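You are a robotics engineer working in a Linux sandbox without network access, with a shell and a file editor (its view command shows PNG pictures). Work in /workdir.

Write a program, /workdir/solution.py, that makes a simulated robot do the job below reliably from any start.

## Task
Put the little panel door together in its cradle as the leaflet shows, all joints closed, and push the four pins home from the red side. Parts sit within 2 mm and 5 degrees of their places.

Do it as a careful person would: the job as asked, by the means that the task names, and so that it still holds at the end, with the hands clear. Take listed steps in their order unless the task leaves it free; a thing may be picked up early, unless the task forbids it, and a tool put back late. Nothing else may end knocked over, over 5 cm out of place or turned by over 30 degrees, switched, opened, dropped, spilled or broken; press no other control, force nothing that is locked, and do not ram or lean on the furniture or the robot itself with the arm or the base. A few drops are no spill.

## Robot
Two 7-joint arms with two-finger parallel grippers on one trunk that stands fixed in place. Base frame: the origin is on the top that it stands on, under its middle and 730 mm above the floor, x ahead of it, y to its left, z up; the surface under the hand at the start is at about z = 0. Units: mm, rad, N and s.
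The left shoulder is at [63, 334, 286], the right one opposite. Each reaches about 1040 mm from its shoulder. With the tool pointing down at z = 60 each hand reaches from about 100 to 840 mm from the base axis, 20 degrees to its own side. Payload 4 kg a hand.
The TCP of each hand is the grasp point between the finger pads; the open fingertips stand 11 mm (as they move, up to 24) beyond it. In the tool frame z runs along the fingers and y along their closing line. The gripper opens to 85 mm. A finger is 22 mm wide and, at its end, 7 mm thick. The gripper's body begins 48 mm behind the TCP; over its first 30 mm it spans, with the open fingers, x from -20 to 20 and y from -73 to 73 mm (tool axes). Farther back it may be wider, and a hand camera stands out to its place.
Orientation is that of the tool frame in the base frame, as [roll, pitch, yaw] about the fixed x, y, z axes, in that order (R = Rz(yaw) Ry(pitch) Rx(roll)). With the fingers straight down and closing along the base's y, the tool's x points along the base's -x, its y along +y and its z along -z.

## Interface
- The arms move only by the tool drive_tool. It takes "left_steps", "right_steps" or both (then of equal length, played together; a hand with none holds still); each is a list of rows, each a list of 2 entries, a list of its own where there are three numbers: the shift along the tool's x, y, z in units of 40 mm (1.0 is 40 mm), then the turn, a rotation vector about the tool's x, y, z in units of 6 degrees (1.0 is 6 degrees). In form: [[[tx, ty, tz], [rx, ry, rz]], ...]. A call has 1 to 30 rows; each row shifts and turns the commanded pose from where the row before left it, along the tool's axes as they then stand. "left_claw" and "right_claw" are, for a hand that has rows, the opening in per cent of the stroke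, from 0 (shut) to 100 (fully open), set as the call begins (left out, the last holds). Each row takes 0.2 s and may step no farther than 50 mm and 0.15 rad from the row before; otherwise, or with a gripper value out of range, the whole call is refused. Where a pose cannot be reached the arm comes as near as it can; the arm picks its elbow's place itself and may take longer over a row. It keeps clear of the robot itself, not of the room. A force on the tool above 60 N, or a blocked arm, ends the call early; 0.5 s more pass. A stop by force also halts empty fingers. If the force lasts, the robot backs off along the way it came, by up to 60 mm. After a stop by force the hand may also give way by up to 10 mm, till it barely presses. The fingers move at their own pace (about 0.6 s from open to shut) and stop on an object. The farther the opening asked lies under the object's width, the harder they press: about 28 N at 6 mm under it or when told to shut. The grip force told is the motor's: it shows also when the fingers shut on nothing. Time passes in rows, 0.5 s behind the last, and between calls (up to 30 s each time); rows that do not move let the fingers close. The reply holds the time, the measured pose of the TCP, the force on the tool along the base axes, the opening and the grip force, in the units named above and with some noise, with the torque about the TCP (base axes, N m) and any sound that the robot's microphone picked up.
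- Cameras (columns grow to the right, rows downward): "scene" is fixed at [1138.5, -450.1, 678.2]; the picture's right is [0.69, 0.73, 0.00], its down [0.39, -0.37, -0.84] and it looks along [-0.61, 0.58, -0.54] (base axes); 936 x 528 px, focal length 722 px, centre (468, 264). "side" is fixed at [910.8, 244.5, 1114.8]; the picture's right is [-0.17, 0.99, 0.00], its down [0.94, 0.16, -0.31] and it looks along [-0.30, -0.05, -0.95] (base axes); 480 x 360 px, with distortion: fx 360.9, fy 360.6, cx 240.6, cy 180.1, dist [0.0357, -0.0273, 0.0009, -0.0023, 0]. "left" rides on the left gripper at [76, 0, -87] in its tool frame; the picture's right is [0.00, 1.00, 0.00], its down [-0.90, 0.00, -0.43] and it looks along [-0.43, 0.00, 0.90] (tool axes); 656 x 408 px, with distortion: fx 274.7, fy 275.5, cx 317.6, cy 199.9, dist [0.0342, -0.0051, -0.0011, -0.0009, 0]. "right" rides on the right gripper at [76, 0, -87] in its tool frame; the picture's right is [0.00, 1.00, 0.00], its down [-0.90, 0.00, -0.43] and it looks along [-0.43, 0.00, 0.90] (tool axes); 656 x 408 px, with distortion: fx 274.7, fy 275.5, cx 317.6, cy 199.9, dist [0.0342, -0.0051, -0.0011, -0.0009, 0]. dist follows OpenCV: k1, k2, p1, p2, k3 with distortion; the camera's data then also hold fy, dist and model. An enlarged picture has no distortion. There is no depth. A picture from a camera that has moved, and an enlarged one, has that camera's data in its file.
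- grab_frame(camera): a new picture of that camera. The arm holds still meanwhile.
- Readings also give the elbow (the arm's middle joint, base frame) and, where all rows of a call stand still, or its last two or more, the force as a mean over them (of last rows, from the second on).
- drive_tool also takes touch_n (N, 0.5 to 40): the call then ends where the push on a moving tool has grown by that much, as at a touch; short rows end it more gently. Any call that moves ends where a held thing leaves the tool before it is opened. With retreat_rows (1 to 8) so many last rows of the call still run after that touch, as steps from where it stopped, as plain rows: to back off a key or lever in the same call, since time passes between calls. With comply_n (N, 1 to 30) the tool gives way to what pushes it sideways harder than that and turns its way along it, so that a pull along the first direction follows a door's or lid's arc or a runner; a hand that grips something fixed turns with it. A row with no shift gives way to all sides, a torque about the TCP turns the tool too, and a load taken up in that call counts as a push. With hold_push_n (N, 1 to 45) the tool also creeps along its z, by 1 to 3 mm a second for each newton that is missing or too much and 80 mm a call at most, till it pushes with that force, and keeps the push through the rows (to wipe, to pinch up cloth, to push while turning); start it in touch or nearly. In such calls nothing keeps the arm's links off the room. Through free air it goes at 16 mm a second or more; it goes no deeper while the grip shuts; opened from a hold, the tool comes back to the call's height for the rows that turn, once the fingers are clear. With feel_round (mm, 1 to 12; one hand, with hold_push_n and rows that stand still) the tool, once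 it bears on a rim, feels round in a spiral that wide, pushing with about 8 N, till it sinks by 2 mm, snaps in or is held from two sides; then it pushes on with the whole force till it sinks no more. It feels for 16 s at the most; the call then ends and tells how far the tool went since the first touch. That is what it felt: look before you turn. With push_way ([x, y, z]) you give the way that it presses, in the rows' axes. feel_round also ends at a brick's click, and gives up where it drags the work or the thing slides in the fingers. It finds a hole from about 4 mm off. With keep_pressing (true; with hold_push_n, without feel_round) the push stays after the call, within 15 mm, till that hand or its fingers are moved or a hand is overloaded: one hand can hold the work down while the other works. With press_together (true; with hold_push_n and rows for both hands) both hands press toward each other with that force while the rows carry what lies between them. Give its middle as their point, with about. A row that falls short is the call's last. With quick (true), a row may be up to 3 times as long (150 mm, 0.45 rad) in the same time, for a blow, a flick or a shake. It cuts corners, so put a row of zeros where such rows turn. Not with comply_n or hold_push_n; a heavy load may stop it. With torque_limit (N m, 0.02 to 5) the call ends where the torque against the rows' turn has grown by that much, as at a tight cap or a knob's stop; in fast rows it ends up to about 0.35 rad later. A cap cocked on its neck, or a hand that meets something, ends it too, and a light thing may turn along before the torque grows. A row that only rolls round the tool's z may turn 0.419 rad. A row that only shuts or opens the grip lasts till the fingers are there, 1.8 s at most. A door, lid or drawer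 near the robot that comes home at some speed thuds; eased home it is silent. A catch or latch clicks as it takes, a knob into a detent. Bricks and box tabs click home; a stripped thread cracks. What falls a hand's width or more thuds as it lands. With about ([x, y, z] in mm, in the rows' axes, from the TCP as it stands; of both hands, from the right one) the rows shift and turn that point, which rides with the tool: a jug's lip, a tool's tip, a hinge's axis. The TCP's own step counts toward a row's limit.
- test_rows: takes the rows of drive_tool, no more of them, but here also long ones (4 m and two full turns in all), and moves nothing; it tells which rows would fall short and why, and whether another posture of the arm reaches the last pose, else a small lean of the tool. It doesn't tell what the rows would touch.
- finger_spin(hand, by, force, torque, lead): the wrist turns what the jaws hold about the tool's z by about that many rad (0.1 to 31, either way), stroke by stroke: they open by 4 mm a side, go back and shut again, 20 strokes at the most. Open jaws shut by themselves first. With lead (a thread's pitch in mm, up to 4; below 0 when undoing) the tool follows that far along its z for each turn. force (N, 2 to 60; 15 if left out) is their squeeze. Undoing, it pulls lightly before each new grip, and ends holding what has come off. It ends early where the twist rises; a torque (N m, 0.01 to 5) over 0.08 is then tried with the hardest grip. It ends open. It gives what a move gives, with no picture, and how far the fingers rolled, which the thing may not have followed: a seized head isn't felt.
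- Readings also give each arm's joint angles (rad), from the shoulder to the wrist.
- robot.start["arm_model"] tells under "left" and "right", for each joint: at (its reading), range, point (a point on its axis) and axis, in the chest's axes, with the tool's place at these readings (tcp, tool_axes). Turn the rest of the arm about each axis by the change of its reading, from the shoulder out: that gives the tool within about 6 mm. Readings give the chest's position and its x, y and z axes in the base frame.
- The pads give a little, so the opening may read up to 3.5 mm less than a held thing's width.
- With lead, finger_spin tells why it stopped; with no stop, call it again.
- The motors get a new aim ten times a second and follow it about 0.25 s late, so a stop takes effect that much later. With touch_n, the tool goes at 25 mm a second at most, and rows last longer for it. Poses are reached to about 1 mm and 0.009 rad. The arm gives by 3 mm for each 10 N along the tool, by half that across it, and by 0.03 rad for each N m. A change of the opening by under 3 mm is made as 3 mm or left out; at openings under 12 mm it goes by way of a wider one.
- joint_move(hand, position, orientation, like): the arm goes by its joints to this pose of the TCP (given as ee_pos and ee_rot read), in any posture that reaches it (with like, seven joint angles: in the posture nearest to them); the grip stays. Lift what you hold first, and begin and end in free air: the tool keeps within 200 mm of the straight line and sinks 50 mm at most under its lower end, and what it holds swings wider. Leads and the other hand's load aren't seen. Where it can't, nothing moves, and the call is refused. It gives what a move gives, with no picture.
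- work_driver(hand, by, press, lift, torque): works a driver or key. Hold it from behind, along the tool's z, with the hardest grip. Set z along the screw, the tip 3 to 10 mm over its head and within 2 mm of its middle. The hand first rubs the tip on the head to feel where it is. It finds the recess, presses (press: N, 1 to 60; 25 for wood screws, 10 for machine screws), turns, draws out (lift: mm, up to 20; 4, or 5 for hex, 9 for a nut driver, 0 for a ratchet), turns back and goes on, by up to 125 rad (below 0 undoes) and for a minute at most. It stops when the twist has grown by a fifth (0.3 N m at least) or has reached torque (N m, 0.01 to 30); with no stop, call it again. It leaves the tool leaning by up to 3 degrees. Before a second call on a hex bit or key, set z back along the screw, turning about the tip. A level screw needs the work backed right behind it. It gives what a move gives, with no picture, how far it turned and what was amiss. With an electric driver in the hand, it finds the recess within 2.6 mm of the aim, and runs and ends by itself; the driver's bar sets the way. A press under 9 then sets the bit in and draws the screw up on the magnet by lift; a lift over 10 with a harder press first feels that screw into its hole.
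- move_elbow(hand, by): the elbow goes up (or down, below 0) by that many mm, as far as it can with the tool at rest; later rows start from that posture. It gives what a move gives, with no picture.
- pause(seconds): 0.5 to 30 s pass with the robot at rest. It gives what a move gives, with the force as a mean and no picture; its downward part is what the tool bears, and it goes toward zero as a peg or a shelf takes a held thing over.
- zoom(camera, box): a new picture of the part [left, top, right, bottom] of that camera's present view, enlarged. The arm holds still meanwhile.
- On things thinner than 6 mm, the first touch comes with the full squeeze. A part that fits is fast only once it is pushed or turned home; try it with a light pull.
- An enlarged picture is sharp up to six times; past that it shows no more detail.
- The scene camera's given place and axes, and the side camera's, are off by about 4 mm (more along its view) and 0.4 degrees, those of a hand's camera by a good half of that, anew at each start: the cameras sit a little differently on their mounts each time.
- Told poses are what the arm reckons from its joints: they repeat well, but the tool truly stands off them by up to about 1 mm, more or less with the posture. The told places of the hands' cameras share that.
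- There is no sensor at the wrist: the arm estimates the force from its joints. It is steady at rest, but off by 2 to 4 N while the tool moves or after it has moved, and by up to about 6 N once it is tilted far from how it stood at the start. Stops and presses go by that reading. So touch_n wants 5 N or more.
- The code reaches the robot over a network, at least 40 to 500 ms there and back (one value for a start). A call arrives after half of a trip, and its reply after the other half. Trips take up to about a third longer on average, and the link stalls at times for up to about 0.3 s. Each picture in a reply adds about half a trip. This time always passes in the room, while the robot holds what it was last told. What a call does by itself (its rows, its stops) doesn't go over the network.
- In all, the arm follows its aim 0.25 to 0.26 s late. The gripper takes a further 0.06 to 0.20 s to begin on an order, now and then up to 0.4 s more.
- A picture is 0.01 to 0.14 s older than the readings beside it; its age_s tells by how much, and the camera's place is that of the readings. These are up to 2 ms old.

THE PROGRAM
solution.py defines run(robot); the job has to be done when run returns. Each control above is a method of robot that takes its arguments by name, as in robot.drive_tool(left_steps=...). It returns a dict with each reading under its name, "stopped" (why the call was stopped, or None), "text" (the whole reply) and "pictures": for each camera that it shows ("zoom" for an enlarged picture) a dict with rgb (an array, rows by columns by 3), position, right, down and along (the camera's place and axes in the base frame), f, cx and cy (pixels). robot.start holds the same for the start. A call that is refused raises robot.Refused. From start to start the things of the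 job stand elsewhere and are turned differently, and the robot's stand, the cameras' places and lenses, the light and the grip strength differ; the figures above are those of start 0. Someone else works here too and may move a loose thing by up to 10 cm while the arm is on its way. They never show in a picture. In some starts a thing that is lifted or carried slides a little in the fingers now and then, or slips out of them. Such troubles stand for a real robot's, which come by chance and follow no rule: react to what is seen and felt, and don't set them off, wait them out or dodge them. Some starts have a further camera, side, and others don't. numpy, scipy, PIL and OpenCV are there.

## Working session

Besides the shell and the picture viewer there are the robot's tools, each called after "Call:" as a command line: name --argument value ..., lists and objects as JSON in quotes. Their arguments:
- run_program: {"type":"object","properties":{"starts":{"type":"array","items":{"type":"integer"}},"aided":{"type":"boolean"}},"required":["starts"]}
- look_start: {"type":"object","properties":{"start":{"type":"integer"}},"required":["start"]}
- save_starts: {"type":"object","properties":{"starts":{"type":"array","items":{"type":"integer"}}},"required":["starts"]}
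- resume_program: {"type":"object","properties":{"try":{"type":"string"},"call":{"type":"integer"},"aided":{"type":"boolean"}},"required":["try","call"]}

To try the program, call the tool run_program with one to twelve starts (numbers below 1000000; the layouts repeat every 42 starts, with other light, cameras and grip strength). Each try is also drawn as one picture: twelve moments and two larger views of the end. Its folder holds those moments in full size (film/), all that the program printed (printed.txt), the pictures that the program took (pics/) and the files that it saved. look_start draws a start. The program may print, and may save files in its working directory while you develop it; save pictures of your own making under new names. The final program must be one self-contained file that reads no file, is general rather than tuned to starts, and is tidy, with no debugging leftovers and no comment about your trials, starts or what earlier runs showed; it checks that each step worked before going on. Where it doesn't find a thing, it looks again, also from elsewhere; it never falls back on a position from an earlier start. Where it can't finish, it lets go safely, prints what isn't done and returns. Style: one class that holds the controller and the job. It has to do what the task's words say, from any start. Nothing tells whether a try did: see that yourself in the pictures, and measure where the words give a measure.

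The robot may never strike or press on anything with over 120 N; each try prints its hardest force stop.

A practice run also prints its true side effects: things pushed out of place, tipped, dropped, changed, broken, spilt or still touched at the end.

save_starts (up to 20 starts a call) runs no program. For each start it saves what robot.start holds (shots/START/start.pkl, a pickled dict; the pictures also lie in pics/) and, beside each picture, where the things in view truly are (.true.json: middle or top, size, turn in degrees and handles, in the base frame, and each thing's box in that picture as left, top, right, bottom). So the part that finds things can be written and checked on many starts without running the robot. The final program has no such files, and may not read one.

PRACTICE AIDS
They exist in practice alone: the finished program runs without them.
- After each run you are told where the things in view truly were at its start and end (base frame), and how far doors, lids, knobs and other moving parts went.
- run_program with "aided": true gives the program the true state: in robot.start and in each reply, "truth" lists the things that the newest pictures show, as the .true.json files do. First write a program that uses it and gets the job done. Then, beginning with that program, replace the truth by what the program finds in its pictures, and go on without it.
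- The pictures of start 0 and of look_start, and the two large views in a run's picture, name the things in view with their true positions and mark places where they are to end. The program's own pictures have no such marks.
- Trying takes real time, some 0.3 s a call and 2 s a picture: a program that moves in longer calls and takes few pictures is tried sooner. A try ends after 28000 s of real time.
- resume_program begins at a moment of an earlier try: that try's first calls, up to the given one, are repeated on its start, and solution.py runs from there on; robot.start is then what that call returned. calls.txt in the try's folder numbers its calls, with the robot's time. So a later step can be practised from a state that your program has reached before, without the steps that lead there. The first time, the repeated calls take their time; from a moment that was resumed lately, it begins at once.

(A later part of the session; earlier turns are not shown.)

```bash
cd /workdir && cat dev/h_job.py
```

```text
    # ------------------------------------------------------------ measuring a part

    def overview(self, centre, radius):
        """A view from the scene camera, enlarged round the ball that is given."""
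        robot = [placed(self.tool(hand), hand_boxes(self.opening(hand))) for hand in HANDS]
        robot += [link_boxes(self.arms[hand], self.joints(hand)) for hand in HANDS]
        picture = self.zoom("scene", camera_pose(self.lens["scene"]), centre, radius)
        return view_of(picture, self.mount_fix["scene"], np.concatenate(robot))

    def register(self, view, parts):
        """Corrects the scene camera's pose by these parts in its view; tells whether they show well enough."""
        seen, screens = [thing(part.kind, part.T) for part in parts], self.screens(*parts)
        for shift, angle in ((2, 0.15),) if self.registered else ((9, 0.4), (3, 0.4)):
            fit(seen, [view], screens, freedom(shift, angle))
        share, amount = edge_support(seen, [view], screens)
        log("  scene", step_to(parts[0].T, seen[0].T), share, amount)
        view.T = parts[0].T @ inverse(seen[0].T) @ view.T
        if share < 0.55 or amount < 60:
            return False
        self.mount_fix["scene"], self.registered = inverse(view.told) @ view.T, True
        return True

    def sight(self, hand, part, place, freedoms):
        """Measures the door, and a part at or near its place in it; returns the views, or None if the door is not there."""
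        door = [self.cradle, *self.placed_parts()]
        middle, radius, screens = part.T[:3, 3], part.shape.radius + 45, self.screens(*door)
        own = self.shoot(hand, middle, radius)
        far = self.overview((middle + self.stop_at(place).T[:3, 3]) / 2, radius + 50)
        blind = self.registered and edge_support(door, [own], screens)[1] < 40
        views = [own, far] if blind else [own]
        dbg = self.cradle.T
        share = refit(door, views, screens, [freedom((s, s, 0.7), (0.1, 0.1, s / 5)) for s in (1.5, 7)], 0.6)
        log("  door", step_to(dbg, self.cradle.T), edge_support(door, views, screens), blind)
        if share < DOUBTFUL:
            picture("own", own, self.things)
            return None
        if not blind and self.register(far, door):
            views.append(far)
        if door[1:]:
            fit(door[1:], views, self.screens(*door[1:]),
                freedom((0.4, 0.3, 0.15), (0.4, 0.05, 0.1), self.cradle.T[:3, :3]), search=False)
        dbg = part.T
        keep("sight", (views, part.kind, part.T, [(t.kind, t.T) for t in self.things if t is not part], self.tool(hand), freedoms))
        part.share = refit([part], views, self.screens(part), freedoms, 0.8)
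        log("  part", step_to(dbg, part.T), [edge_support([part], [v], self.screens(part)) for v in views])
        picture("own", own, self.things), picture("far", far, self.things)
        if self.held[hand]:
            self.held[hand].in_tool = inverse(self.tool(hand)) @ part.T
        return views

    def depth_in(self, hand, place):
        """How deep the held pin is in its hole, allowing for how far the door has leant or slid away before it."""
        stop, door = self.stop_at(place), self.placed_parts()
        seen, at = [thing(part.kind, part.T) for part in door], stop.T[:3, 3]
        views = [self.shoot(hand, at, 75)] + [self.overview(at, 120)] * self.registered
        keep("depth", (views, [(t.kind, t.T) for t in door], self.screens(*door), at, self.cradle.T))
        share = refit(seen, views, self.screens(*door), [freedom((0.4, slide, 0.5), (lean, 0.05, lean / 4), self.cradle.T[:3, :3])
                                                         for slide, lean in ((0.5, 0.3), (1.5, 2.2), (5, 2.2))], 1)
        off = self.held[hand].part.T[:3, 3] - apply(seen[0].T @ inverse(door[0].T), at)
        log("  depth", place.depth - off @ unit(stop.out), "nominal", place.depth - (self.held[hand].part.T[:3, 3] - at) @ unit(stop.out), share, truths(self)[:80])
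        return place.depth - off @ unit(stop.out) if share > DOUBTFUL else 0.0

    def slides(self, hand, *sizes):
        """Freedoms of a part between the hand's pads, each by so many mm and degrees."""
        return [freedom((size, 0.4, size), (0.4, size, 0.4), self.tool(hand)[:3, :3]) for size in sizes]

    def nearest_as(self, part, T):
        """The pose that stands for T by the part's symmetry and is nearest to the part's own."""
        if part.kind == "pin":
            return pose(turn(np.cross(part.T[:3, 2], T[:3, 2])) @ part.T[:3, :3], T[:3, 3])
        return min((T @ same for same in part.shape.same), key=lambda option: apart(option, part.T)[1])

    def offsets(self, part, place):
        """How far the part's ends stand proud of their places, and how far they lie aside of its way in."""
        stop = self.stop_at(place)
        size = np.abs(part.shape.corners).max(0)
        ends = np.array([-1, 1])[:, None] * size * (size == size.max())
        off = apply(part.T, ends) - apply(self.nearest_as(part, stop.T), ends)
        proud = off @ unit(stop.out)
        return proud, np.linalg.norm(off - proud[:, None] * unit(stop.out), axis=1)

    def misfit(self, part, place, short=0.0):
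        """How far the part's ends lie, at the most, from where they belong that far short of its place."""
        proud, aside = self.offsets(part, place)
        return max(np.abs(proud - short).max(), 0.5 * (aside.max() - 1.5))

    # ------------------------------------------------------------ taking and leaving

    def settle(self, hand, T):
        """Takes out what the joints' friction has left of a move to T."""
        for _ in range(3):
            distance, angle = apart(self.tool(hand), T)
            if distance > 0.35 or angle > 0.003:
                self.move(hand, between(self.tool(hand), T, 0.8 if distance < 1.5 else 1), 10)

    def advance(self, hand, T, pace, force):
        """Goes toward T at pace mm a row till the push has grown by force, and eases off; returns the distance left."""
        distance, angle = apart(self.tool(hand), T)
        rows = int(np.ceil(max(distance / pace, angle / 0.05, 1)))
        finished = self.drive(hand, between(self.tool(hand), T, np.arange(1, rows + 1) / rows), touch_n=force)
        left = apart(self.tool(hand), T)[0]
        log("    advance", finished, left, self.force(hand), self.opening(hand))
        if finished and left > 2:
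            self.drive(hand, between(T, self.tool(hand), [0.3, 0.6, 0.9]), start=T)
        return left

    def roomy_opening(self, hand, part, T, width):
        """The widest opening at which the hand can come to T or leave it."""
        fixed, way = self.obstacles(hand, part), T @ pose(p=-np.arange(0, 70, 15)[:, None] * Z)
        openings = width + np.arange(7, 24, 2)
        gaps = np.array([clearance(placed(way, hand_boxes(opening)), fixed).min() for opening in openings])
        return openings[gaps >= min(gaps[0] - 0.3, 3)].max()

    def holding(self, hand):
        """Whether the part is still between the fingers."""
        return bool(self.held[hand]) and self.opening(hand) > 0.4 * self.held[hand].width

    def gripping(self, hand):
        """Whether the part is held by the faces that were meant."""
        return bool(self.held[hand]) and abs(self.opening(hand) - self.held[hand].width) < 3.5

    def release(self, hand):
        """Opens the hand and draws it back along its axis."""
        hold, self.held[hand] = self.held[hand], None
        self.set_opening(hand, self.roomy_opening(hand, hold.part, self.tool(hand), max(hold.width, self.opening(hand))))
        self.move(hand, self.tool(hand) @ pose(p=-BACK * Z), 20)

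    def look_again(self, hand, part, enough):
        """Measures the part from the open hand behind it; tells whether it still lies about where it did."""
        views, screens = [self.shoot(hand, part.T[:3, 3], part.shape.radius + 25)], self.screens(part)
        dbg = part.T
        keep("hover", (views, part.kind, part.T, screens))
        angle = min(1 / DEG / part.shape.radius, 3)
        share = refit([part], views, screens, [freedom((s, s, 0.7), (angle, angle, s * angle)) for s in (2, 5)], 0.65)
        log("hover", part.kind, step_to(dbg, part.T), share, edge_support([part], views, screens)[1], colour_support(part, views, screens))
        picture("hover", views[0], self.things)
        if share > (0.35 if self.doubted else enough):
            return True
        self.doubted = True
        self.forget(part)
        return False

    def take(self, leg):
        """Grasps the part and lifts it clear; tells whether it is in the hand."""
        hand, part, giver = leg.hand, leg.part, other_hand(leg.hand)
        if not leg.take.aloft:
            self.use(hand)
        if not self.travel(hand, leg.take.tool @ pose(p=-BACK * Z), leg.take.q):
            return False
        self.set_opening(hand, leg.width + 45)
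        grasp = inverse(self.nearest_as(part, leg.take.T)) @ leg.take.tool
        if not self.look_again(hand, part, 0.58):
            return False
        self.set_opening(hand, self.roomy_opening(hand, part, part.T @ grasp, leg.width))
        self.advance(hand, part.T @ grasp @ pose(p=-45 * Z), 5, 12)
        if not self.look_again(hand, part, 0.42):
            self.move(hand, part.T @ grasp @ pose(p=-BACK * Z), 20)
            return False
        seen, T = part.T, part.T @ grasp
        self.settle(hand, T @ pose(p=-45 * Z))
        if self.advance(hand, T, 4, 10) < 4:
            self.set_opening(hand, 0)
        log("closed", step_to(T, self.tool(hand)), self.opening(hand), self.force(hand))
        in_tool = inverse(self.tool(hand)) @ seen
        in_tool[1, 3] = (inverse(T) @ seen)[1, 3]
        self.held[hand] = Record(part=part, in_tool=in_tool, width=leg.width)
        if not self.gripping(hand):
            self.release(hand)
            return False
        if leg.take.aloft:
            self.release(giver)
            self.park(giver)
        part.out, self.doubted = None, False
        self.move(hand, shifted(self.tool(hand), leg.take.out), 12)
        return self.gripping(hand)

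    def tool_for(self, hand, T):
        """The tool's pose that holds its part at T."""
        return self.nearest_as(self.held[hand].part, T) @ inverse(self.held[hand].in_tool)

    def set_down(self, leg):
        """Lays the part on a board, feeling for it."""
        hand, part = leg.hand, leg.part
        refit([part], [self.shoot(hand, part.T[:3, 3], part.shape.radius + 25)], self.screens(part), self.slides(hand, 3, 10))
        self.held[hand].in_tool = inverse(self.tool(hand)) @ part.T
        T = self.tool_for(hand, leg.put.T)
        self.move(hand, shifted(T, leg.put.out - 15 * Z))
        if self.advance(hand, shifted(T, 6 * Z), 4, 8) < 3:
            self.advance(hand, shifted(T, -4 * Z), 1, 6)
        if not self.holding(hand):
            return False
        self.release(hand)
        part.T = shifted(leg.put.after @ inverse(leg.put.T) @ self.nearest_as(part, leg.put.T),
                         (part.T - leg.put.T)[:3, 3] * (1, 1, 0))
        return True

    def put_down(self, hand):
        """Frees the hand: lays its part on a board, or failing that lowers it onto what is under it."""
        for leg in self.plan_aside(self.held[hand].part, [self.present_hold(hand)]) if self.holding(hand) else ():
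            if self.travel(hand, shifted(leg.put.tool, leg.put.out), leg.put.q) and self.set_down(leg):
                return
        if self.holding(hand):
            self.advance(hand, shifted(self.tool(hand), -self.tool(hand)[2, 3] * Z), 5, 6)
        self.release(hand)

    def easiest(self, runs, tolls, fixed, opening, least):
        """Of runs of tool poses, the easiest that leaves the hand that much room: its hand, number, posture and cost."""
        tolls = tolls + np.where(clearance(placed(runs, hand_boxes(opening)), fixed, 5).min(1) > least, 0, np.inf)
        options = [(hand, *self.reach(hand, runs, fixed)) for hand in HANDS]
        hand, q, cost = min(options, key=lambda option: (option[2] + tolls).min())
        i = (cost + tolls).argmin()
        return Record(hand=hand, number=i, q=q[i], cost=cost[i] + tolls[i])

    def ways_to_drag(self, part):
        """Spots on the part's top with level shifts of them, first those after which it is easiest to pick up.

        Where the part would brush against something, it is taken to swivel about the spot.
        """
        fixed, start, body, rated = self.screens(part), part.T, part.shape.boxes[0], []
        size, shares = body[3, :3], np.linspace(0, 1, 7)[:, None]
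        for offset, length, k in product((0, 0.4, -0.4, 0.8, -0.8), (45, 90), range(12)):
            spot = apply(start, body[:3, 3] + offset * size * (size == size.max()))
            spot, way = spot + Z * (size / np.maximum(np.abs(start[2, :3]), 0.01)).min(), length * turn(k * 30 * DEG * Z) @ X
            for angle in (0, 20, -20, 40, -40):
                path = pose(turn(shares * angle * DEG * Z), spot + shares * way) @ shifted(start, -spot)
                gaps = clearance(placed(shifted(path, 3 * Z), part.shape.boxes), fixed)
                if gaps.min() > min(gaps[0], 0) - 1 - abs(angle) / 5 and gaps[-1] > min(gaps[0], 0) - 1:
                    part.T = path[-1]
                    ease = self.plan_scoop(part).cost if part.kind == "panel" else min(t.total.min() for t in self.takes(part))
                    rated.append((min(ease, 30 + np.linalg.norm(part.T[:3, 3]) / 20) + length / 60 + abs(angle) / 10
                                  + 2 * abs(offset) + self.off_table(part.T[:3, 3]) / 10, spot, way))
                    break
        part.T = start
        return [entry[1:] for entry in sorted(rated, key=lambda entry: entry[0])]

    def drag(self, part):
        """Draws a part that cannot be picked up toward more room, under the tips of the shut fingers."""
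        leans = np.array([(0, 0, 0)] + [lean * DEG * turn(k * 30 * DEG * Z) @ X for lean in (20, 38) for k in range(12)])
        turns = (turn(leans)[:, None] @ pointing_down(np.arange(12) * 30 * DEG)).reshape(-1, 3, 3)
        shares = np.linspace(0, 1, 16)[:, None]
        for spot, way in self.ways_to_drag(part):
            runs = shifted(pose(turns, spot - fingertip(0) * turns[:, :, 2])[:, None],
                           np.r_[[60 * Z], shares[::3] * way, [way + 60 * Z]])
            best = self.easiest(runs, 10 * turns[:, 2, 2], self.obstacles("left", part), 0, 3)
            log("DRAG", part.kind, spot, way, best.cost)
            if np.isfinite(best.cost):
                hand, (start, touch) = best.hand, runs[best.number, :2]
                self.use(hand)
                self.set_opening(hand, 0)
                if self.travel(hand, start, best.q):
                    self.advance(hand, shifted(touch, -12 * Z), 3, 6)
                    spy(self, "drag", spot)
                    self.drive(hand, shifted(self.tool(hand), shares * way), hold_push_n=8, push_way=list(-touch[2, :3]))
< truncated lines 255-269 >
...       tolls.append((66.5 - half) / 4 + abs(aside) / 12 + 2 * slope)
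        runs = np.array([scooping(panel.T @ edge, *rest, 1.5)[0][[0, 0, 1, 4, 8, 12, 17, 22, -1]] for edge, *rest in ways])
        deep = runs[:, 0] @ pose(p=8 * Z)
        runs[:, 0] = runs[:, 0] @ pose(p=-BACK * Z)
        best = self.easiest(runs, tolls - 0.4 * clearance(placed(deep, hand_boxes(SCOOP_OPENING)), fixed, 0.5), fixed,
                            SCOOP_OPENING, -1.0)
        best.way = ways[best.number]
        return best

    def scoop(self, panel):
        """Picks up a panel that lies too flat for a grasp; tells whether it is in the hand."""
        best = self.plan_scoop(panel)
        hand, (edge, *rest) = best.hand, best.way
        log("SCOOP", hand, best.cost, panel.T[:3, 3], (panel.T @ edge)[:3, 2], rest)
        if not np.isfinite(best.cost):
            return False
        self.use(hand)
        self.set_opening(hand, SCOOP_OPENING)
        if not self.travel(hand, scooping(panel.T @ edge, *rest, -BACK)[0][0], best.q):
            return False
        self.move(hand, scooping(panel.T @ edge, *rest, -40)[0][0])
        fit([panel], [self.shoot(hand, panel.T[:3, 3], 110)], self.screens(panel), freedom((2, 2, 0.5), 0.7))
        self.move(hand, scooping(panel.T @ edge, *rest, -8)[0][0], 10)
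        bite = 10 - self.advance(hand, scooping(panel.T @ edge, *rest, 10)[0][0], 1, 5)
        tools, move = scooping(panel.T @ edge, *rest, bite)
        log("  bite", bite, self.force(hand))
        spy(self, "scoop", panel.T[:3, 3], 110)
        self.drive(hand, np.r_[between(*tools[:2], [0.3, 0.6]), tools[1:]], touch_n=15)
        spy(self, "scoop", panel.T[:3, 3], 110)
        self.set_opening(hand, 0)
        in_tool = inverse(tools[-1]) @ move @ panel.T
        in_tool[1, 3] = 0
        self.held[hand] = Record(part=panel, in_tool=in_tool, width=13.8)
        log("  scooped", self.opening(hand), self.reading["stopped"], in_tool[:3, 3])
        if not self.gripping(hand):
            self.release(hand)
            return False
        self.move(hand, shifted(self.tool(hand), 70 * Z), 12)
        return True

    # ------------------------------------------------------------ fitting

    def line_up(self, hand, place, short, offset=0 * X):
        """The tool's pose that holds its part that far short of the place."""
        stop = self.stop_at(place)
        return self.tool_for(hand, shifted(stop.T, short * unit(stop.out) + self.cradle.T[:3, :3] @ offset))

    def check_hold(self, hand, place):
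        """Measures the door and the part in the hand; tells whether the part can go in as it is held."""
        part = self.held[hand].part
        views = self.sight(hand, part, place, self.slides(hand, 4, 12))
        if not views:
            self.find_door(hand)
            return False
        if family(part.kind) == "rail":
            best, lead = identify(part, views, self.screens(part))
            log("  identity", best.kind, apart(best.T, part.T)[1], lead)
            if lead > 1.2 and (best.kind != part.kind or part.kind == "end rail" and apart(best.T, part.T)[1] > 1):
                vars(part).update(vars(best))
                self.held[hand].in_tool = inverse(self.tool(hand)) @ part.T
                return False
        room = clearance(placed(self.line_up(hand, place, 0), hand_boxes(self.opening(hand) + 5)),
                         self.obstacles(hand))
        log("  room", room)
        return part.share > 0.35 and room > -2.5

    def push_home(self, hand, place, offset):
        """One try at lowering the held part into its place; tells whether it is in."""
        part = self.held[hand].part
        for short, pace, checked in ((place.depth - 10, 1.2, place.yields), (6, 4, False), (-7, 1, True)):
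            left = self.advance(hand, self.line_up(hand, place, short, offset * (short > 6)), pace, 12)
            if not self.gripping(hand) or left > 3 and short > 6:
                return False
            if checked:
                seen = self.sight(hand, part, place, self.slides(hand, 1.5, 5))
                log("  misfit", short, self.misfit(part, place, max(short, 0)))
                if not seen or self.misfit(part, place, max(short, 0)) > 5.5:
                    return False
        return True

    def wiggle(self, hand):
        """Circles a little in the plane of the door, so that a pin that has caught finds its way."""
        angle = np.arange(1, 19)[:, None] * 45 * DEG
        circles = np.minimum(0.9 + 0.1 * angle, 14.2 - angle) * (np.cos(angle) * self.cradle.T[:3, 0] + np.sin(angle) * Z)
        self.drive(hand, shifted(self.tool(hand), circles), touch_n=10)

    def push_pin(self, hand, place, offset):
        """One try at pushing the held pin in, by strokes that the door can follow if it binds; tells whether it is in."""
        deep, before = 0.0, -STROKE
        while before + 3 < deep < place.depth - 3 and self.gripping(hand):
            aim = min(deep + STROKE, place.depth + 2.5)
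            self.advance(hand, self.line_up(hand, place, place.depth - aim, offset), 1.2, 7)
            before, deep = deep, self.depth_in(hand, place)
            if deep < min(aim, place.depth) - 3:
                self.wiggle(hand)
                deep = self.depth_in(hand, place)
        return max(before, deep) > 7.5

    def face_place(self, hand, place):
        """Takes the camera to where it sees the place from the red side; tells whether it could."""
        self.use(hand)
        toward = self.cradle.T[:3, :3] @ (0.6 * np.sign(place.T[0, 3]), -0.45 if place.kind == "pin" else -1, 1)
        return self.face(hand, self.stop_at(place).T[:3, 3], 200 + SHAPES[place.kind].radius, toward)

    def seated(self, hand, place, part, limits):
        """Checks with the empty hand that the part sits home, by a limit for the first look and one for a second."""
        place.part, axes = part, self.stop_at(place).T[:3, :3]
        freedoms = [freedom(1.5, 1 / DEG / part.shape.radius), freedom((0.8, 0.8, 8), 1.5 / DEG / part.shape.radius, axes),
                    freedom(6, 4 / DEG / part.shape.radius)]
        for second_look, limit in enumerate(limits):
            if second_look and not self.face_place(hand, place):
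                break
            part.T, part.share = self.stop_at(place).T, 0.0
            if not self.sight(hand, part, place, freedoms):
                self.find_door(hand)
            log("RESULT", place.name, part.share, self.misfit(part, place), self.offsets(part, place), truths(self))
            if part.share > DOUBTFUL and self.misfit(part, place) < limit:
                part.T = self.stop_at(place).T
                return True
        return False

    def press(self, part, place):
        """Gives a pin that stands proud one stroke with the tips of the shut fingers; returns the hand that did."""
        stop, proud = self.stop_at(place), self.offsets(part, place)[0].mean()
        self.least_room = ROOMS[0]
        best = min((self.access(hand, part, stop, Record(table=PRESSES, total=PRESSES.cost)) for hand in HANDS),
                   key=lambda access: access.total.min())
        hand, tool, out = best.hand, best.tool[best.total.argmin()], unit(stop.out)
        log("PRESS", place.name, hand, proud, best.total, tool[:3, 2])
        if not np.isfinite(best.total.min()):
            raise Stuck("there is no way to press the " + place.name + " home")
        self.use(hand)
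        self.set_opening(hand, 0)
        if self.travel(hand, shifted(tool, stop.out), best.q[best.total.argmin()]):
            self.move(hand, shifted(tool, (proud + 4) * out), 15)
            self.settle(hand, shifted(tool, (proud + 4) * out))
            self.advance(hand, shifted(tool, (max(proud, 3) - STROKE) * out), 1, 9)
            spy(self, "press")
            self.move(hand, shifted(tool, stop.out), 10)
        else:
            self.failed[hand].append(tool)
        return hand

    def secure(self, hand, place, part):
        """Tells whether the part is home, after pressing it if it is a pin; else it counts as loose or lost."""
        strokes = 0
        while not self.seated(hand, place, part, (1.3, 2.0) if part.kind != "pin" else (0.7, 0.7 + 0.3 * min(strokes, 3))):
            place.part = None
            if part.share < DOUBTFUL:
                self.forget(part)
                return False
            if part.kind != "pin" or self.offsets(part, place)[1].max() > 6:
                part.out = self.stop_at(place).out
                return False
            if (strokes := strokes + 1) > 5:
                raise Stuck("the " + place.name + " does not go home")
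            hand = self.press(part, place)
        return True

    def insert(self, leg):
        """Lines the part up with its place and pushes it home, feeling to either side where it does not go in."""
        hand, part, place = leg.hand, leg.part, leg.put.place
        if not self.check_hold(hand, place):
            return False
        for aside in (0, 0, 1.1, -1.1, 2.2, -2.2):
            self.advance(hand, self.line_up(hand, place, place.depth + 4), 5, 10)
            if not (self.gripping(hand) and self.sight(hand, part, place, self.slides(hand, 1.2, 5))):
                break
            offset = aside * np.cross(place.out, X)
            self.settle(hand, self.line_up(hand, place, place.depth + 4, offset))
            if (self.push_pin if part.kind == "pin" else self.push_home)(hand, place, offset):
                self.release(hand)
                return self.secure(hand, place, part)
            log("RETRY", place.name)
            spy(self, place.name)
            if not self.gripping(hand):
                break
            self.withdraw(hand, place, 10)
        if self.holding(hand):
            self.withdraw(hand, place, HOVER)
        return False

    def withdraw(self, hand, place, clear):
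        """Draws the held part straight out till it is that far clear of its way in."""
        stop = self.stop_at(place)
        out = unit(stop.out)
        way = place.depth + clear - (self.held[hand].part.T - stop.T)[:3, 3] @ out
        self.move(hand, shifted(self.tool(hand), max(way, 0) * out), 5)

    # ------------------------------------------------------------ the job

    def carry_out(self, leg):
        """Does one leg; tells whether it went as planned."""
        hand, put = leg.hand, leg.put
        if not (self.held[hand] or self.take(leg)):
            return False
        if not (self.travel(hand, shifted(put.tool, put.out), put.q) and self.gripping(hand)):
            return False
        return put.aloft or (self.insert(leg) if put.place else self.set_down(leg))

    def recover(self, leg):
        """After a leg that went wrong: finds the part again if it has moved or slipped in the hand."""
        part, place = leg.part, leg.put.place
        last_seen = part.T[:3, 3]
        for hand in HANDS:
            if self.held[hand] and not self.gripping(hand):
                log("SLIPPED", part.kind, part.T[:3, 3], self.opening(hand))
                self.put_down(hand)
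                if place and self.misfit(part, place) < place.depth + HOVER + 10:
                    self.secure(hand, place, part)
                else:
                    self.forget(part)
        if among(part, self.things):
            self.failed[leg.hand] += [leg.put.tool if self.held[leg.hand] else leg.take.tool]
        else:
            self.search(last_seen, [family(part.kind)])

    def fill(self, step):
        """Fills the places of one step."""
        tries, self.reviewed = 6 + 4 * len(step), False
        while places := [place for place in step if not place.part]:
            if (tries := tries - 1) < 0:
                raise Stuck("the " + places[0].name + " does not go in")
            legs = self.plan(places) or self.make_room(places)
            log("PLAN", places[0].name, [(l.hand, l.put.place and l.put.place.name, np.array(l.terms), l.width, l.take.tool[:3, 2], l.put.tool[:3, 2]) for l in legs], self.least_room, self.reading["time"])
            failed = next((leg for leg in legs if not self.carry_out(leg)), None)
            if failed:
                log("FAILED", failed.part.kind)
                self.recover(failed)
            checkpoint(self, places[0].name)

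    def make_room(self, places):
        """Where no plan is open: puts down what is held, moves a part that is in the way, or looks at the parts anew."""
        for hand in HANDS:
            if self.held[hand]:
                self.put_down(hand)
                return []
        name = family(places[0].kind)
        wanted = [part for part in self.loose_parts() if any(place.kind == part.kind for place in places)]
        for part, other in product(wanted, self.loose_parts()):
            if other is not part and other.kind != "panel" and apart(part.T, other.T)[0] < 250:
                self.forget(other)
                freed = any(np.isfinite(take.cost).any() for take in self.takes(part))
                self.things.append(other)
                if freed and (legs := self.plan_aside(other, self.takes(other))):
                    return legs
        if wanted and name == "panel" and np.isfinite(self.plan_scoop(wanted[0]).cost):
            if self.scoop(wanted[0]):
                return []
        elif wanted and self.reviewed:
            self.drag(max(wanted, key=lambda part: part.T[2, 3]))
        self.reviewed = True
        near = (wanted or [self.boards[name in ("rail", "panel")]])[0].T[:3, 3]
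        self.things = [t for t in self.things if family(t.kind) != name or not among(t, self.loose_parts())]
        if not self.search(near, [name]):
            raise Stuck("cannot find the " + places[0].name)
        return []

    def check_pins(self):
        """Looks at each pin once more; tells whether all sit home."""
        hand, places = self.nearer_hand(self.cradle.T[:3, 3]), self.steps[-2] + self.steps[-1]
        return all([self.secure(hand, place, place.part) for place in places if self.face_place(hand, place)])

    def assemble(self):
        for _ in range(3):
            for step in self.steps:
                self.fill(step)
            if self.check_pins():
                return
        raise Stuck("the pins do not stay home")

    def finish(self):
        """Puts down what the hands still hold and takes them clear."""
        for hand in HANDS:
            if self.held[hand]:
                self.put_down(hand)
        for hand in HANDS:
            self.park(hand)

    def run(self):
        try:
            if not self.things:
                self.survey()
                checkpoint(self, "survey")
            self.assemble()
            print("The door is assembled and pinned.")
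        except (Stuck, self.robot.Refused) as trouble:
            print(f"Stopped: {trouble}. Not done:",
                  ", ".join(place.name for step in self.steps for place in step if not place.part))
        self.finish()
```

```bash
cd /workdir && sed -n 250,272p dev/h_job.py && cat dev/d_grasp.py && cat dev/z_scoop.py
```

```text
                self.set_opening(hand, 0)
                if self.travel(hand, start, best.q):
                    self.advance(hand, shifted(touch, -12 * Z), 3, 6)
                    spy(self, "drag", spot)
                    self.drive(hand, shifted(self.tool(hand), shares * way), hold_push_n=8, push_way=list(-touch[2, :3]))
                    log("  dragged", self.reading["stopped"], self.tool(hand)[:3, 3] - touch[:3, 3], self.force(hand))
                    spy(self, "drag", spot)
                    self.move(hand, shifted(self.tool(hand), 60 * Z), 15)
                    part.T = shifted(part.T, way)
                    return

    def plan_scoop(self, panel):
        """The best way to get a finger under an edge of the panel, with that edge in the panel's frame."""
        fixed, ways, tolls = self.obstacles("left", panel), [], []
        for same, (across, half, thick), aside in product(panel.shape.same, ((Z, 66.5, 1.3), (X, 47.5, 2.6)),
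                                                          (0, 12, -12, 24, -24)):
            edge = same @ pose(frame(across, Y)) @ pose(p=(aside, -thick, -half))
            for slope, roll in product(np.array([25, 40, 55, 66]) * DEG, (0, np.pi)) if (panel.T @ edge)[2, 1] > 0 else ():
                ways.append((edge, 2 * half, slope, roll))
                tolls.append((66.5 - half) / 4 + abs(aside) / 12 + 2 * slope)
        runs = np.array([scooping(panel.T @ edge, *rest, 1.5)[0][[0, 0, 1, 4, 8, 12, 17, 22, -1]] for edge, *rest in ways])
        deep = runs[:, 0] @ pose(p=8 * Z)
        runs[:, 0] = runs[:, 0] @ pose(p=-BACK * Z)


# ---------------------------------------------------------------- grasps and places

def grasps_on(closing, width, along, face, tips, enough, toll=0.0):
    """Grasps that close along an axis on a pair of faces, as rows of (pose, width, cost).

    face and tips give the faces' extent and the fingertips' places, along and across; enough is the
    area of pad on the face that makes a full grip.
    """
    axes = np.array([along, np.cross(closing, along)])
    pad = np.array(list(product(np.arange(0.5, 38), np.arange(-10.5, 11))))
    low, high = np.array([span(face[0]), span(face[1])]).T
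    for angle, tip in product(np.arange(24) * 15 * DEG, product(*tips)):
        c, s = np.cos(angle), np.sin(angle)
        touch = tip - pad @ np.array([(c, s), (-s, c)])
        touch = touch[((touch > low) & (touch < high)).all(1)]
        if len(touch) > 0.4 * enough:
            way = (c, s) @ axes
            cost = toll + 4 * max(1 - len(touch) / enough, 0) + abs(touch[:, 0].mean() - (low + high)[0] / 2) / 40
            for sign in (1, -1):
                yield pose(frame(way, sign * closing), tip @ axes - fingertip(width) * way), width, cost


def grasp_table(kind, *sets):
    """The grasps that leave the palm clear of the part, without those that its symmetry repeats."""
    form, rows, seen = SHAPES[kind], [], set()
    for G, width, cost in (row for rows_of_set in sets for row in rows_of_set):
        key = min(tuple(np.round(S @ G + 1e-3, 1).ravel() + 0.0) for S in form.same[::len(form.same) // 12 * 6 or 1])
        if key not in seen:
            seen.add(key)
            rows.append((G, width, cost))
    G, width, cost = map(np.array, zip(*rows))
    free = clearance(placed(G, HAND_BODY), form.boxes) > 3
    return Record(G=G[free], width=width[free], cost=cost[free])


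def rail_grasps(kind):
    places = (-45, -30, -15, 0, 15, 30, 45)
    return grasp_table(kind, grasps_on(X, 36, Z, (RAIL_BODY, 9), (places, (-6, -3, 0, 3, 6)), 270),
                       grasps_on(Y, 18, Z, (RAIL_BODY, 18), (places, (-12, -5, 5, 12)), 400),
                       *(grasps_on(X, 19.7, Z, ((s * 61, s * 80)[::s], 2.8), ((s * 64, s * 73), (-5, 0, 5)), 100, toll=7)
                         for s in (-1, 1)))


GRASPS = {
    "stile": grasp_table("stile", grasps_on(Y, 18, X, (135, 18), ((-60, -25, 0, 25, 60), (-8, -5, -2, 2, 5, 8)), 400),
                         grasps_on(Y, 18, X, (135, 18), ((-115, -90, 90, 115), (-2, 2)), 400, toll=5),
                         grasps_on(Y, 18, X, (135, 18), ((-25, 0, 25), (-11, 11)), 250, toll=5),
                         grasps_on(Z, 36, X, (135, 9), ((-60, 0, 60), (-6, -2, 2, 6)), 300)),
    "end rail": rail_grasps("end rail"), "centre rail": rail_grasps("centre rail"),
    "panel": grasp_table("panel", grasps_on(Y, 13.8, X, (24.6, 43.6), ((-10, 0, 10), (-28, -18, 0, 18, 28)), 480)),
    "pin": grasp_table("pin", grasps_on(Y, 15, Z, ((PIN_NECK, PIN_END), 1),
                                        ((2, 6, 10, 14, 18), (-10, -5, -3, -1, 1, 3, 5, 10)), 40),
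                       grasps_on(Z, 52, X, (2, 2), ((-5, 0, 5), (-5, 0, 5)), 16, toll=6))}


def presses():
    """The tool's poses, in a pin's frame, that set the shut fingers' tip or its edge on the pin's head."""
    G = []
    for angle, sign in product(np.array([0, 30, 45, 60, 75]) * DEG, (1, -1)):
        way = turn(angle * Y) @ -Z
        G.append(pose(frame(way, sign * Y), PIN_END * Z - 11 * (angle > 0) * np.cross(way, Y) - fingertip(0) * way))
    return Record(G=np.array(G), width=np.zeros(len(G)), cost=np.zeros(len(G)))


PRESSES = presses()
SCOOP_OPENING = 44.0


def scooping(edge, length, slope, roll, bite):
    """The tool's poses that put a fingertip bite mm under a flat panel's edge, tip the panel up and go down over it.

    edge has its z across the panel, toward the far edge length mm away, and its y up. Also returns the panel's move.
    """
    share, foot = np.linspace(0, 1, 22)[:, None], pose(p=length * Z)
    tipped = edge @ foot @ pose(turn((72 * DEG + np.arcsin(edge[2, 2])) * share * X)) @ inverse(foot)
    pad = np.r_[[edge @ pose(turn(slope * X), -6 * Z)], tipped @ pose(turn(slope * (1 - share) * X), (4 + 5 * share) * Z)]
    pad = np.r_[pad, pad[-1] @ pose(p=np.linspace(0, 38 - bite, 8)[1:, None] * Z)]
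    return pad @ pose(turn(roll * Z), (0, SCOOP_OPENING / 2, bite - fingertip(SCOOP_OPENING))), tipped[-1] @ inverse(edge)


# The side that is up where a part is laid down, and the angle from which it is left to fall on that side.
RESTS_ON = {"stile": [(Z, 0), (-Z, 0), (Y, 0)], "end rail": [(Y, 0), (X, 0), (-X, 0), (Y, 48), (Y, -48)],
            "centre rail": [(Y, 0), (X, 0), (Y, 48)], "panel": [], "pin": [(Y, 0)]}


def stop_on(T, out, place=None, aloft=False, after=None, snag=0.0):
    """An end of a part's move, at T, with the vector along which the part leaves it or comes to it.

    It is a place in the door, a meeting aloft, or else a spot where the part lies, or falls over to after.
    snag tells how far the part has to push others aside to leave.
    """
    return Record(T=T, out=out, place=place, aloft=aloft, after=T if after is None else after, snag=snag)


def slot(name, kind, p, R=None, out=Z, depth=24.0, yields=False):
    """A part's place in the cradle's frame, entered from depth mm away toward out.

    Where something yields to a miss, the force does not tell of one.
    """
    return Record(name=name, kind=kind, T=pose(R, p), out=out, depth=depth, yields=yields, part=None)


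def job_steps():
    """The leaflet's steps, each with the places that it fills."""
    sides = ((-1, "first"), (1, "second"))
    return [[slot("bottom stile", "stile", (0, 0, 58))],
            [slot("centre rail", "centre rail", (0, 0, 135))]
            + [slot(f"{name} end rail", "end rail", (s * MORTISE_PITCH, 0, 135), turn(np.pi * (s > 0) * Z))
               for s, name in sides],
            [slot(f"{name} panel", "panel", (s * MORTISE_PITCH / 2, 0, 134.8), depth=126) for s, name in sides],
            [slot("top stile", "stile", (0, 0, 212), turn(np.pi * X), yields=True)],
            *([slot(f"{name} {level} pin", "pin", (s * MORTISE_PITCH, -9 + PIN_NECK, z), frame(-Y, Z), -Y)
               for s, name in sides] for level, z in (("lower", 64), ("upper", 206)))]
def panel_truth():
    return [(t["centre"], t.get("yaw"), t.get("tilt")) for t in _TRUTH if "walnut" in t["name"] and abs(t["centre"][1] - 240) < 150]
def lay_flat(job):
    part = max((t for t in job.loose_parts() if t.kind == "panel"), key=lambda t: t.T[0, 3])
    T = pose(turn(50 * DEG * X), (612, 170, 2)) @ pose(turn(-100 * DEG * X)) @ pose(p=66.5 * Z)
    take = job.takes(part)[0]
    leg = job.leg(part, take, job.access("left", part, stop_on(T, 80 * Z), take))
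    log(leg.cost)
    assert job.take(leg) and job.travel("left", shifted(leg.put.tool, leg.put.out), leg.put.q)
    job.advance("left", shifted(leg.put.tool, -3 * Z), 4, 6)
    job.release("left")
    job.forget(part)
    job.search(np.array((612, 240, 0.)), ["panel"], 1)
    checkpoint(job, "flat")
def stepwise(job, panel, slope, side):
    hand = "left"
    opts = [same @ pose(frame(Z, Y)) @ pose(p=(0, -1.3, -66.5)) for same in panel.shape.same]
    edge = min((e for e in opts if (panel.T @ e)[2, 1] > 0), key=lambda e: (panel.T @ e)[1, 2])
    runs = np.array([scooping(panel.T @ edge, 133, slope * DEG, roll, -BACK)[0][:1] for roll in (0, np.pi)])
    q, cost = job.reach(hand, runs, job.obstacles(hand, panel))
    cost += 5 * (runs[:, 0, 0, 0] > 0)
    rest = 133, slope * DEG, np.pi * cost.argmin()
    job.set_opening(hand, SCOOP_OPENING)
    assert job.travel(hand, runs[cost.argmin(), 0], q[cost.argmin()])
    job.move(hand, scooping(panel.T @ edge, *rest, -8)[0][0], 15)
    bite = 10 - job.advance(hand, scooping(panel.T @ edge, *rest, 10)[0][0], 1, 5)
    at, f = (panel.T @ edge)[:3, 3], (panel.T @ edge)[:3, 2]
    T0 = job.tool(hand)
    def report(tag):
        corner = apply(job.tool(hand), (0, -22 * np.cos(rest[2]), fingertip(44)))
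        log(tag, "corner", corner, job.force(hand), panel_truth())
    report("touch")
    job.drive(hand, [shifted(T0, 1.2 * Z)]); report("eased")
    T1 = shifted(T0, 1.2 * Z)
    pts = [k * f for k in range(1, 11)] + [10 * f + k * (0.6 * f + 0.8 * Z) for k in range(1, 11)]
    job.drive(hand, [shifted(T1, p) for p in pts], start=T1); report("lift8")
    T2 = shifted(T1, pts[-1]); spy(job, "st", at, 45)
    pts = [2 * k * (0.3 * f + Z) for k in range(1, 11)]
    job.drive(hand, [shifted(T2, p) for p in pts], start=T2); report("lift28"); spy(job, "st", at, 60)
def run(robot):
    job, resumed = make_job(robot)
    if not any(t.kind == "panel" and t.T[2, 3] < 30 for t in job.things): lay_flat(job)
    panel = min((t for t in job.loose_parts() if t.kind == "panel"), key=lambda t: t.T[2, 3])
    log(panel.T[:3, 3], panel.T[:3, 1], panel_truth())
    stepwise(job, panel, 55, 1)
```

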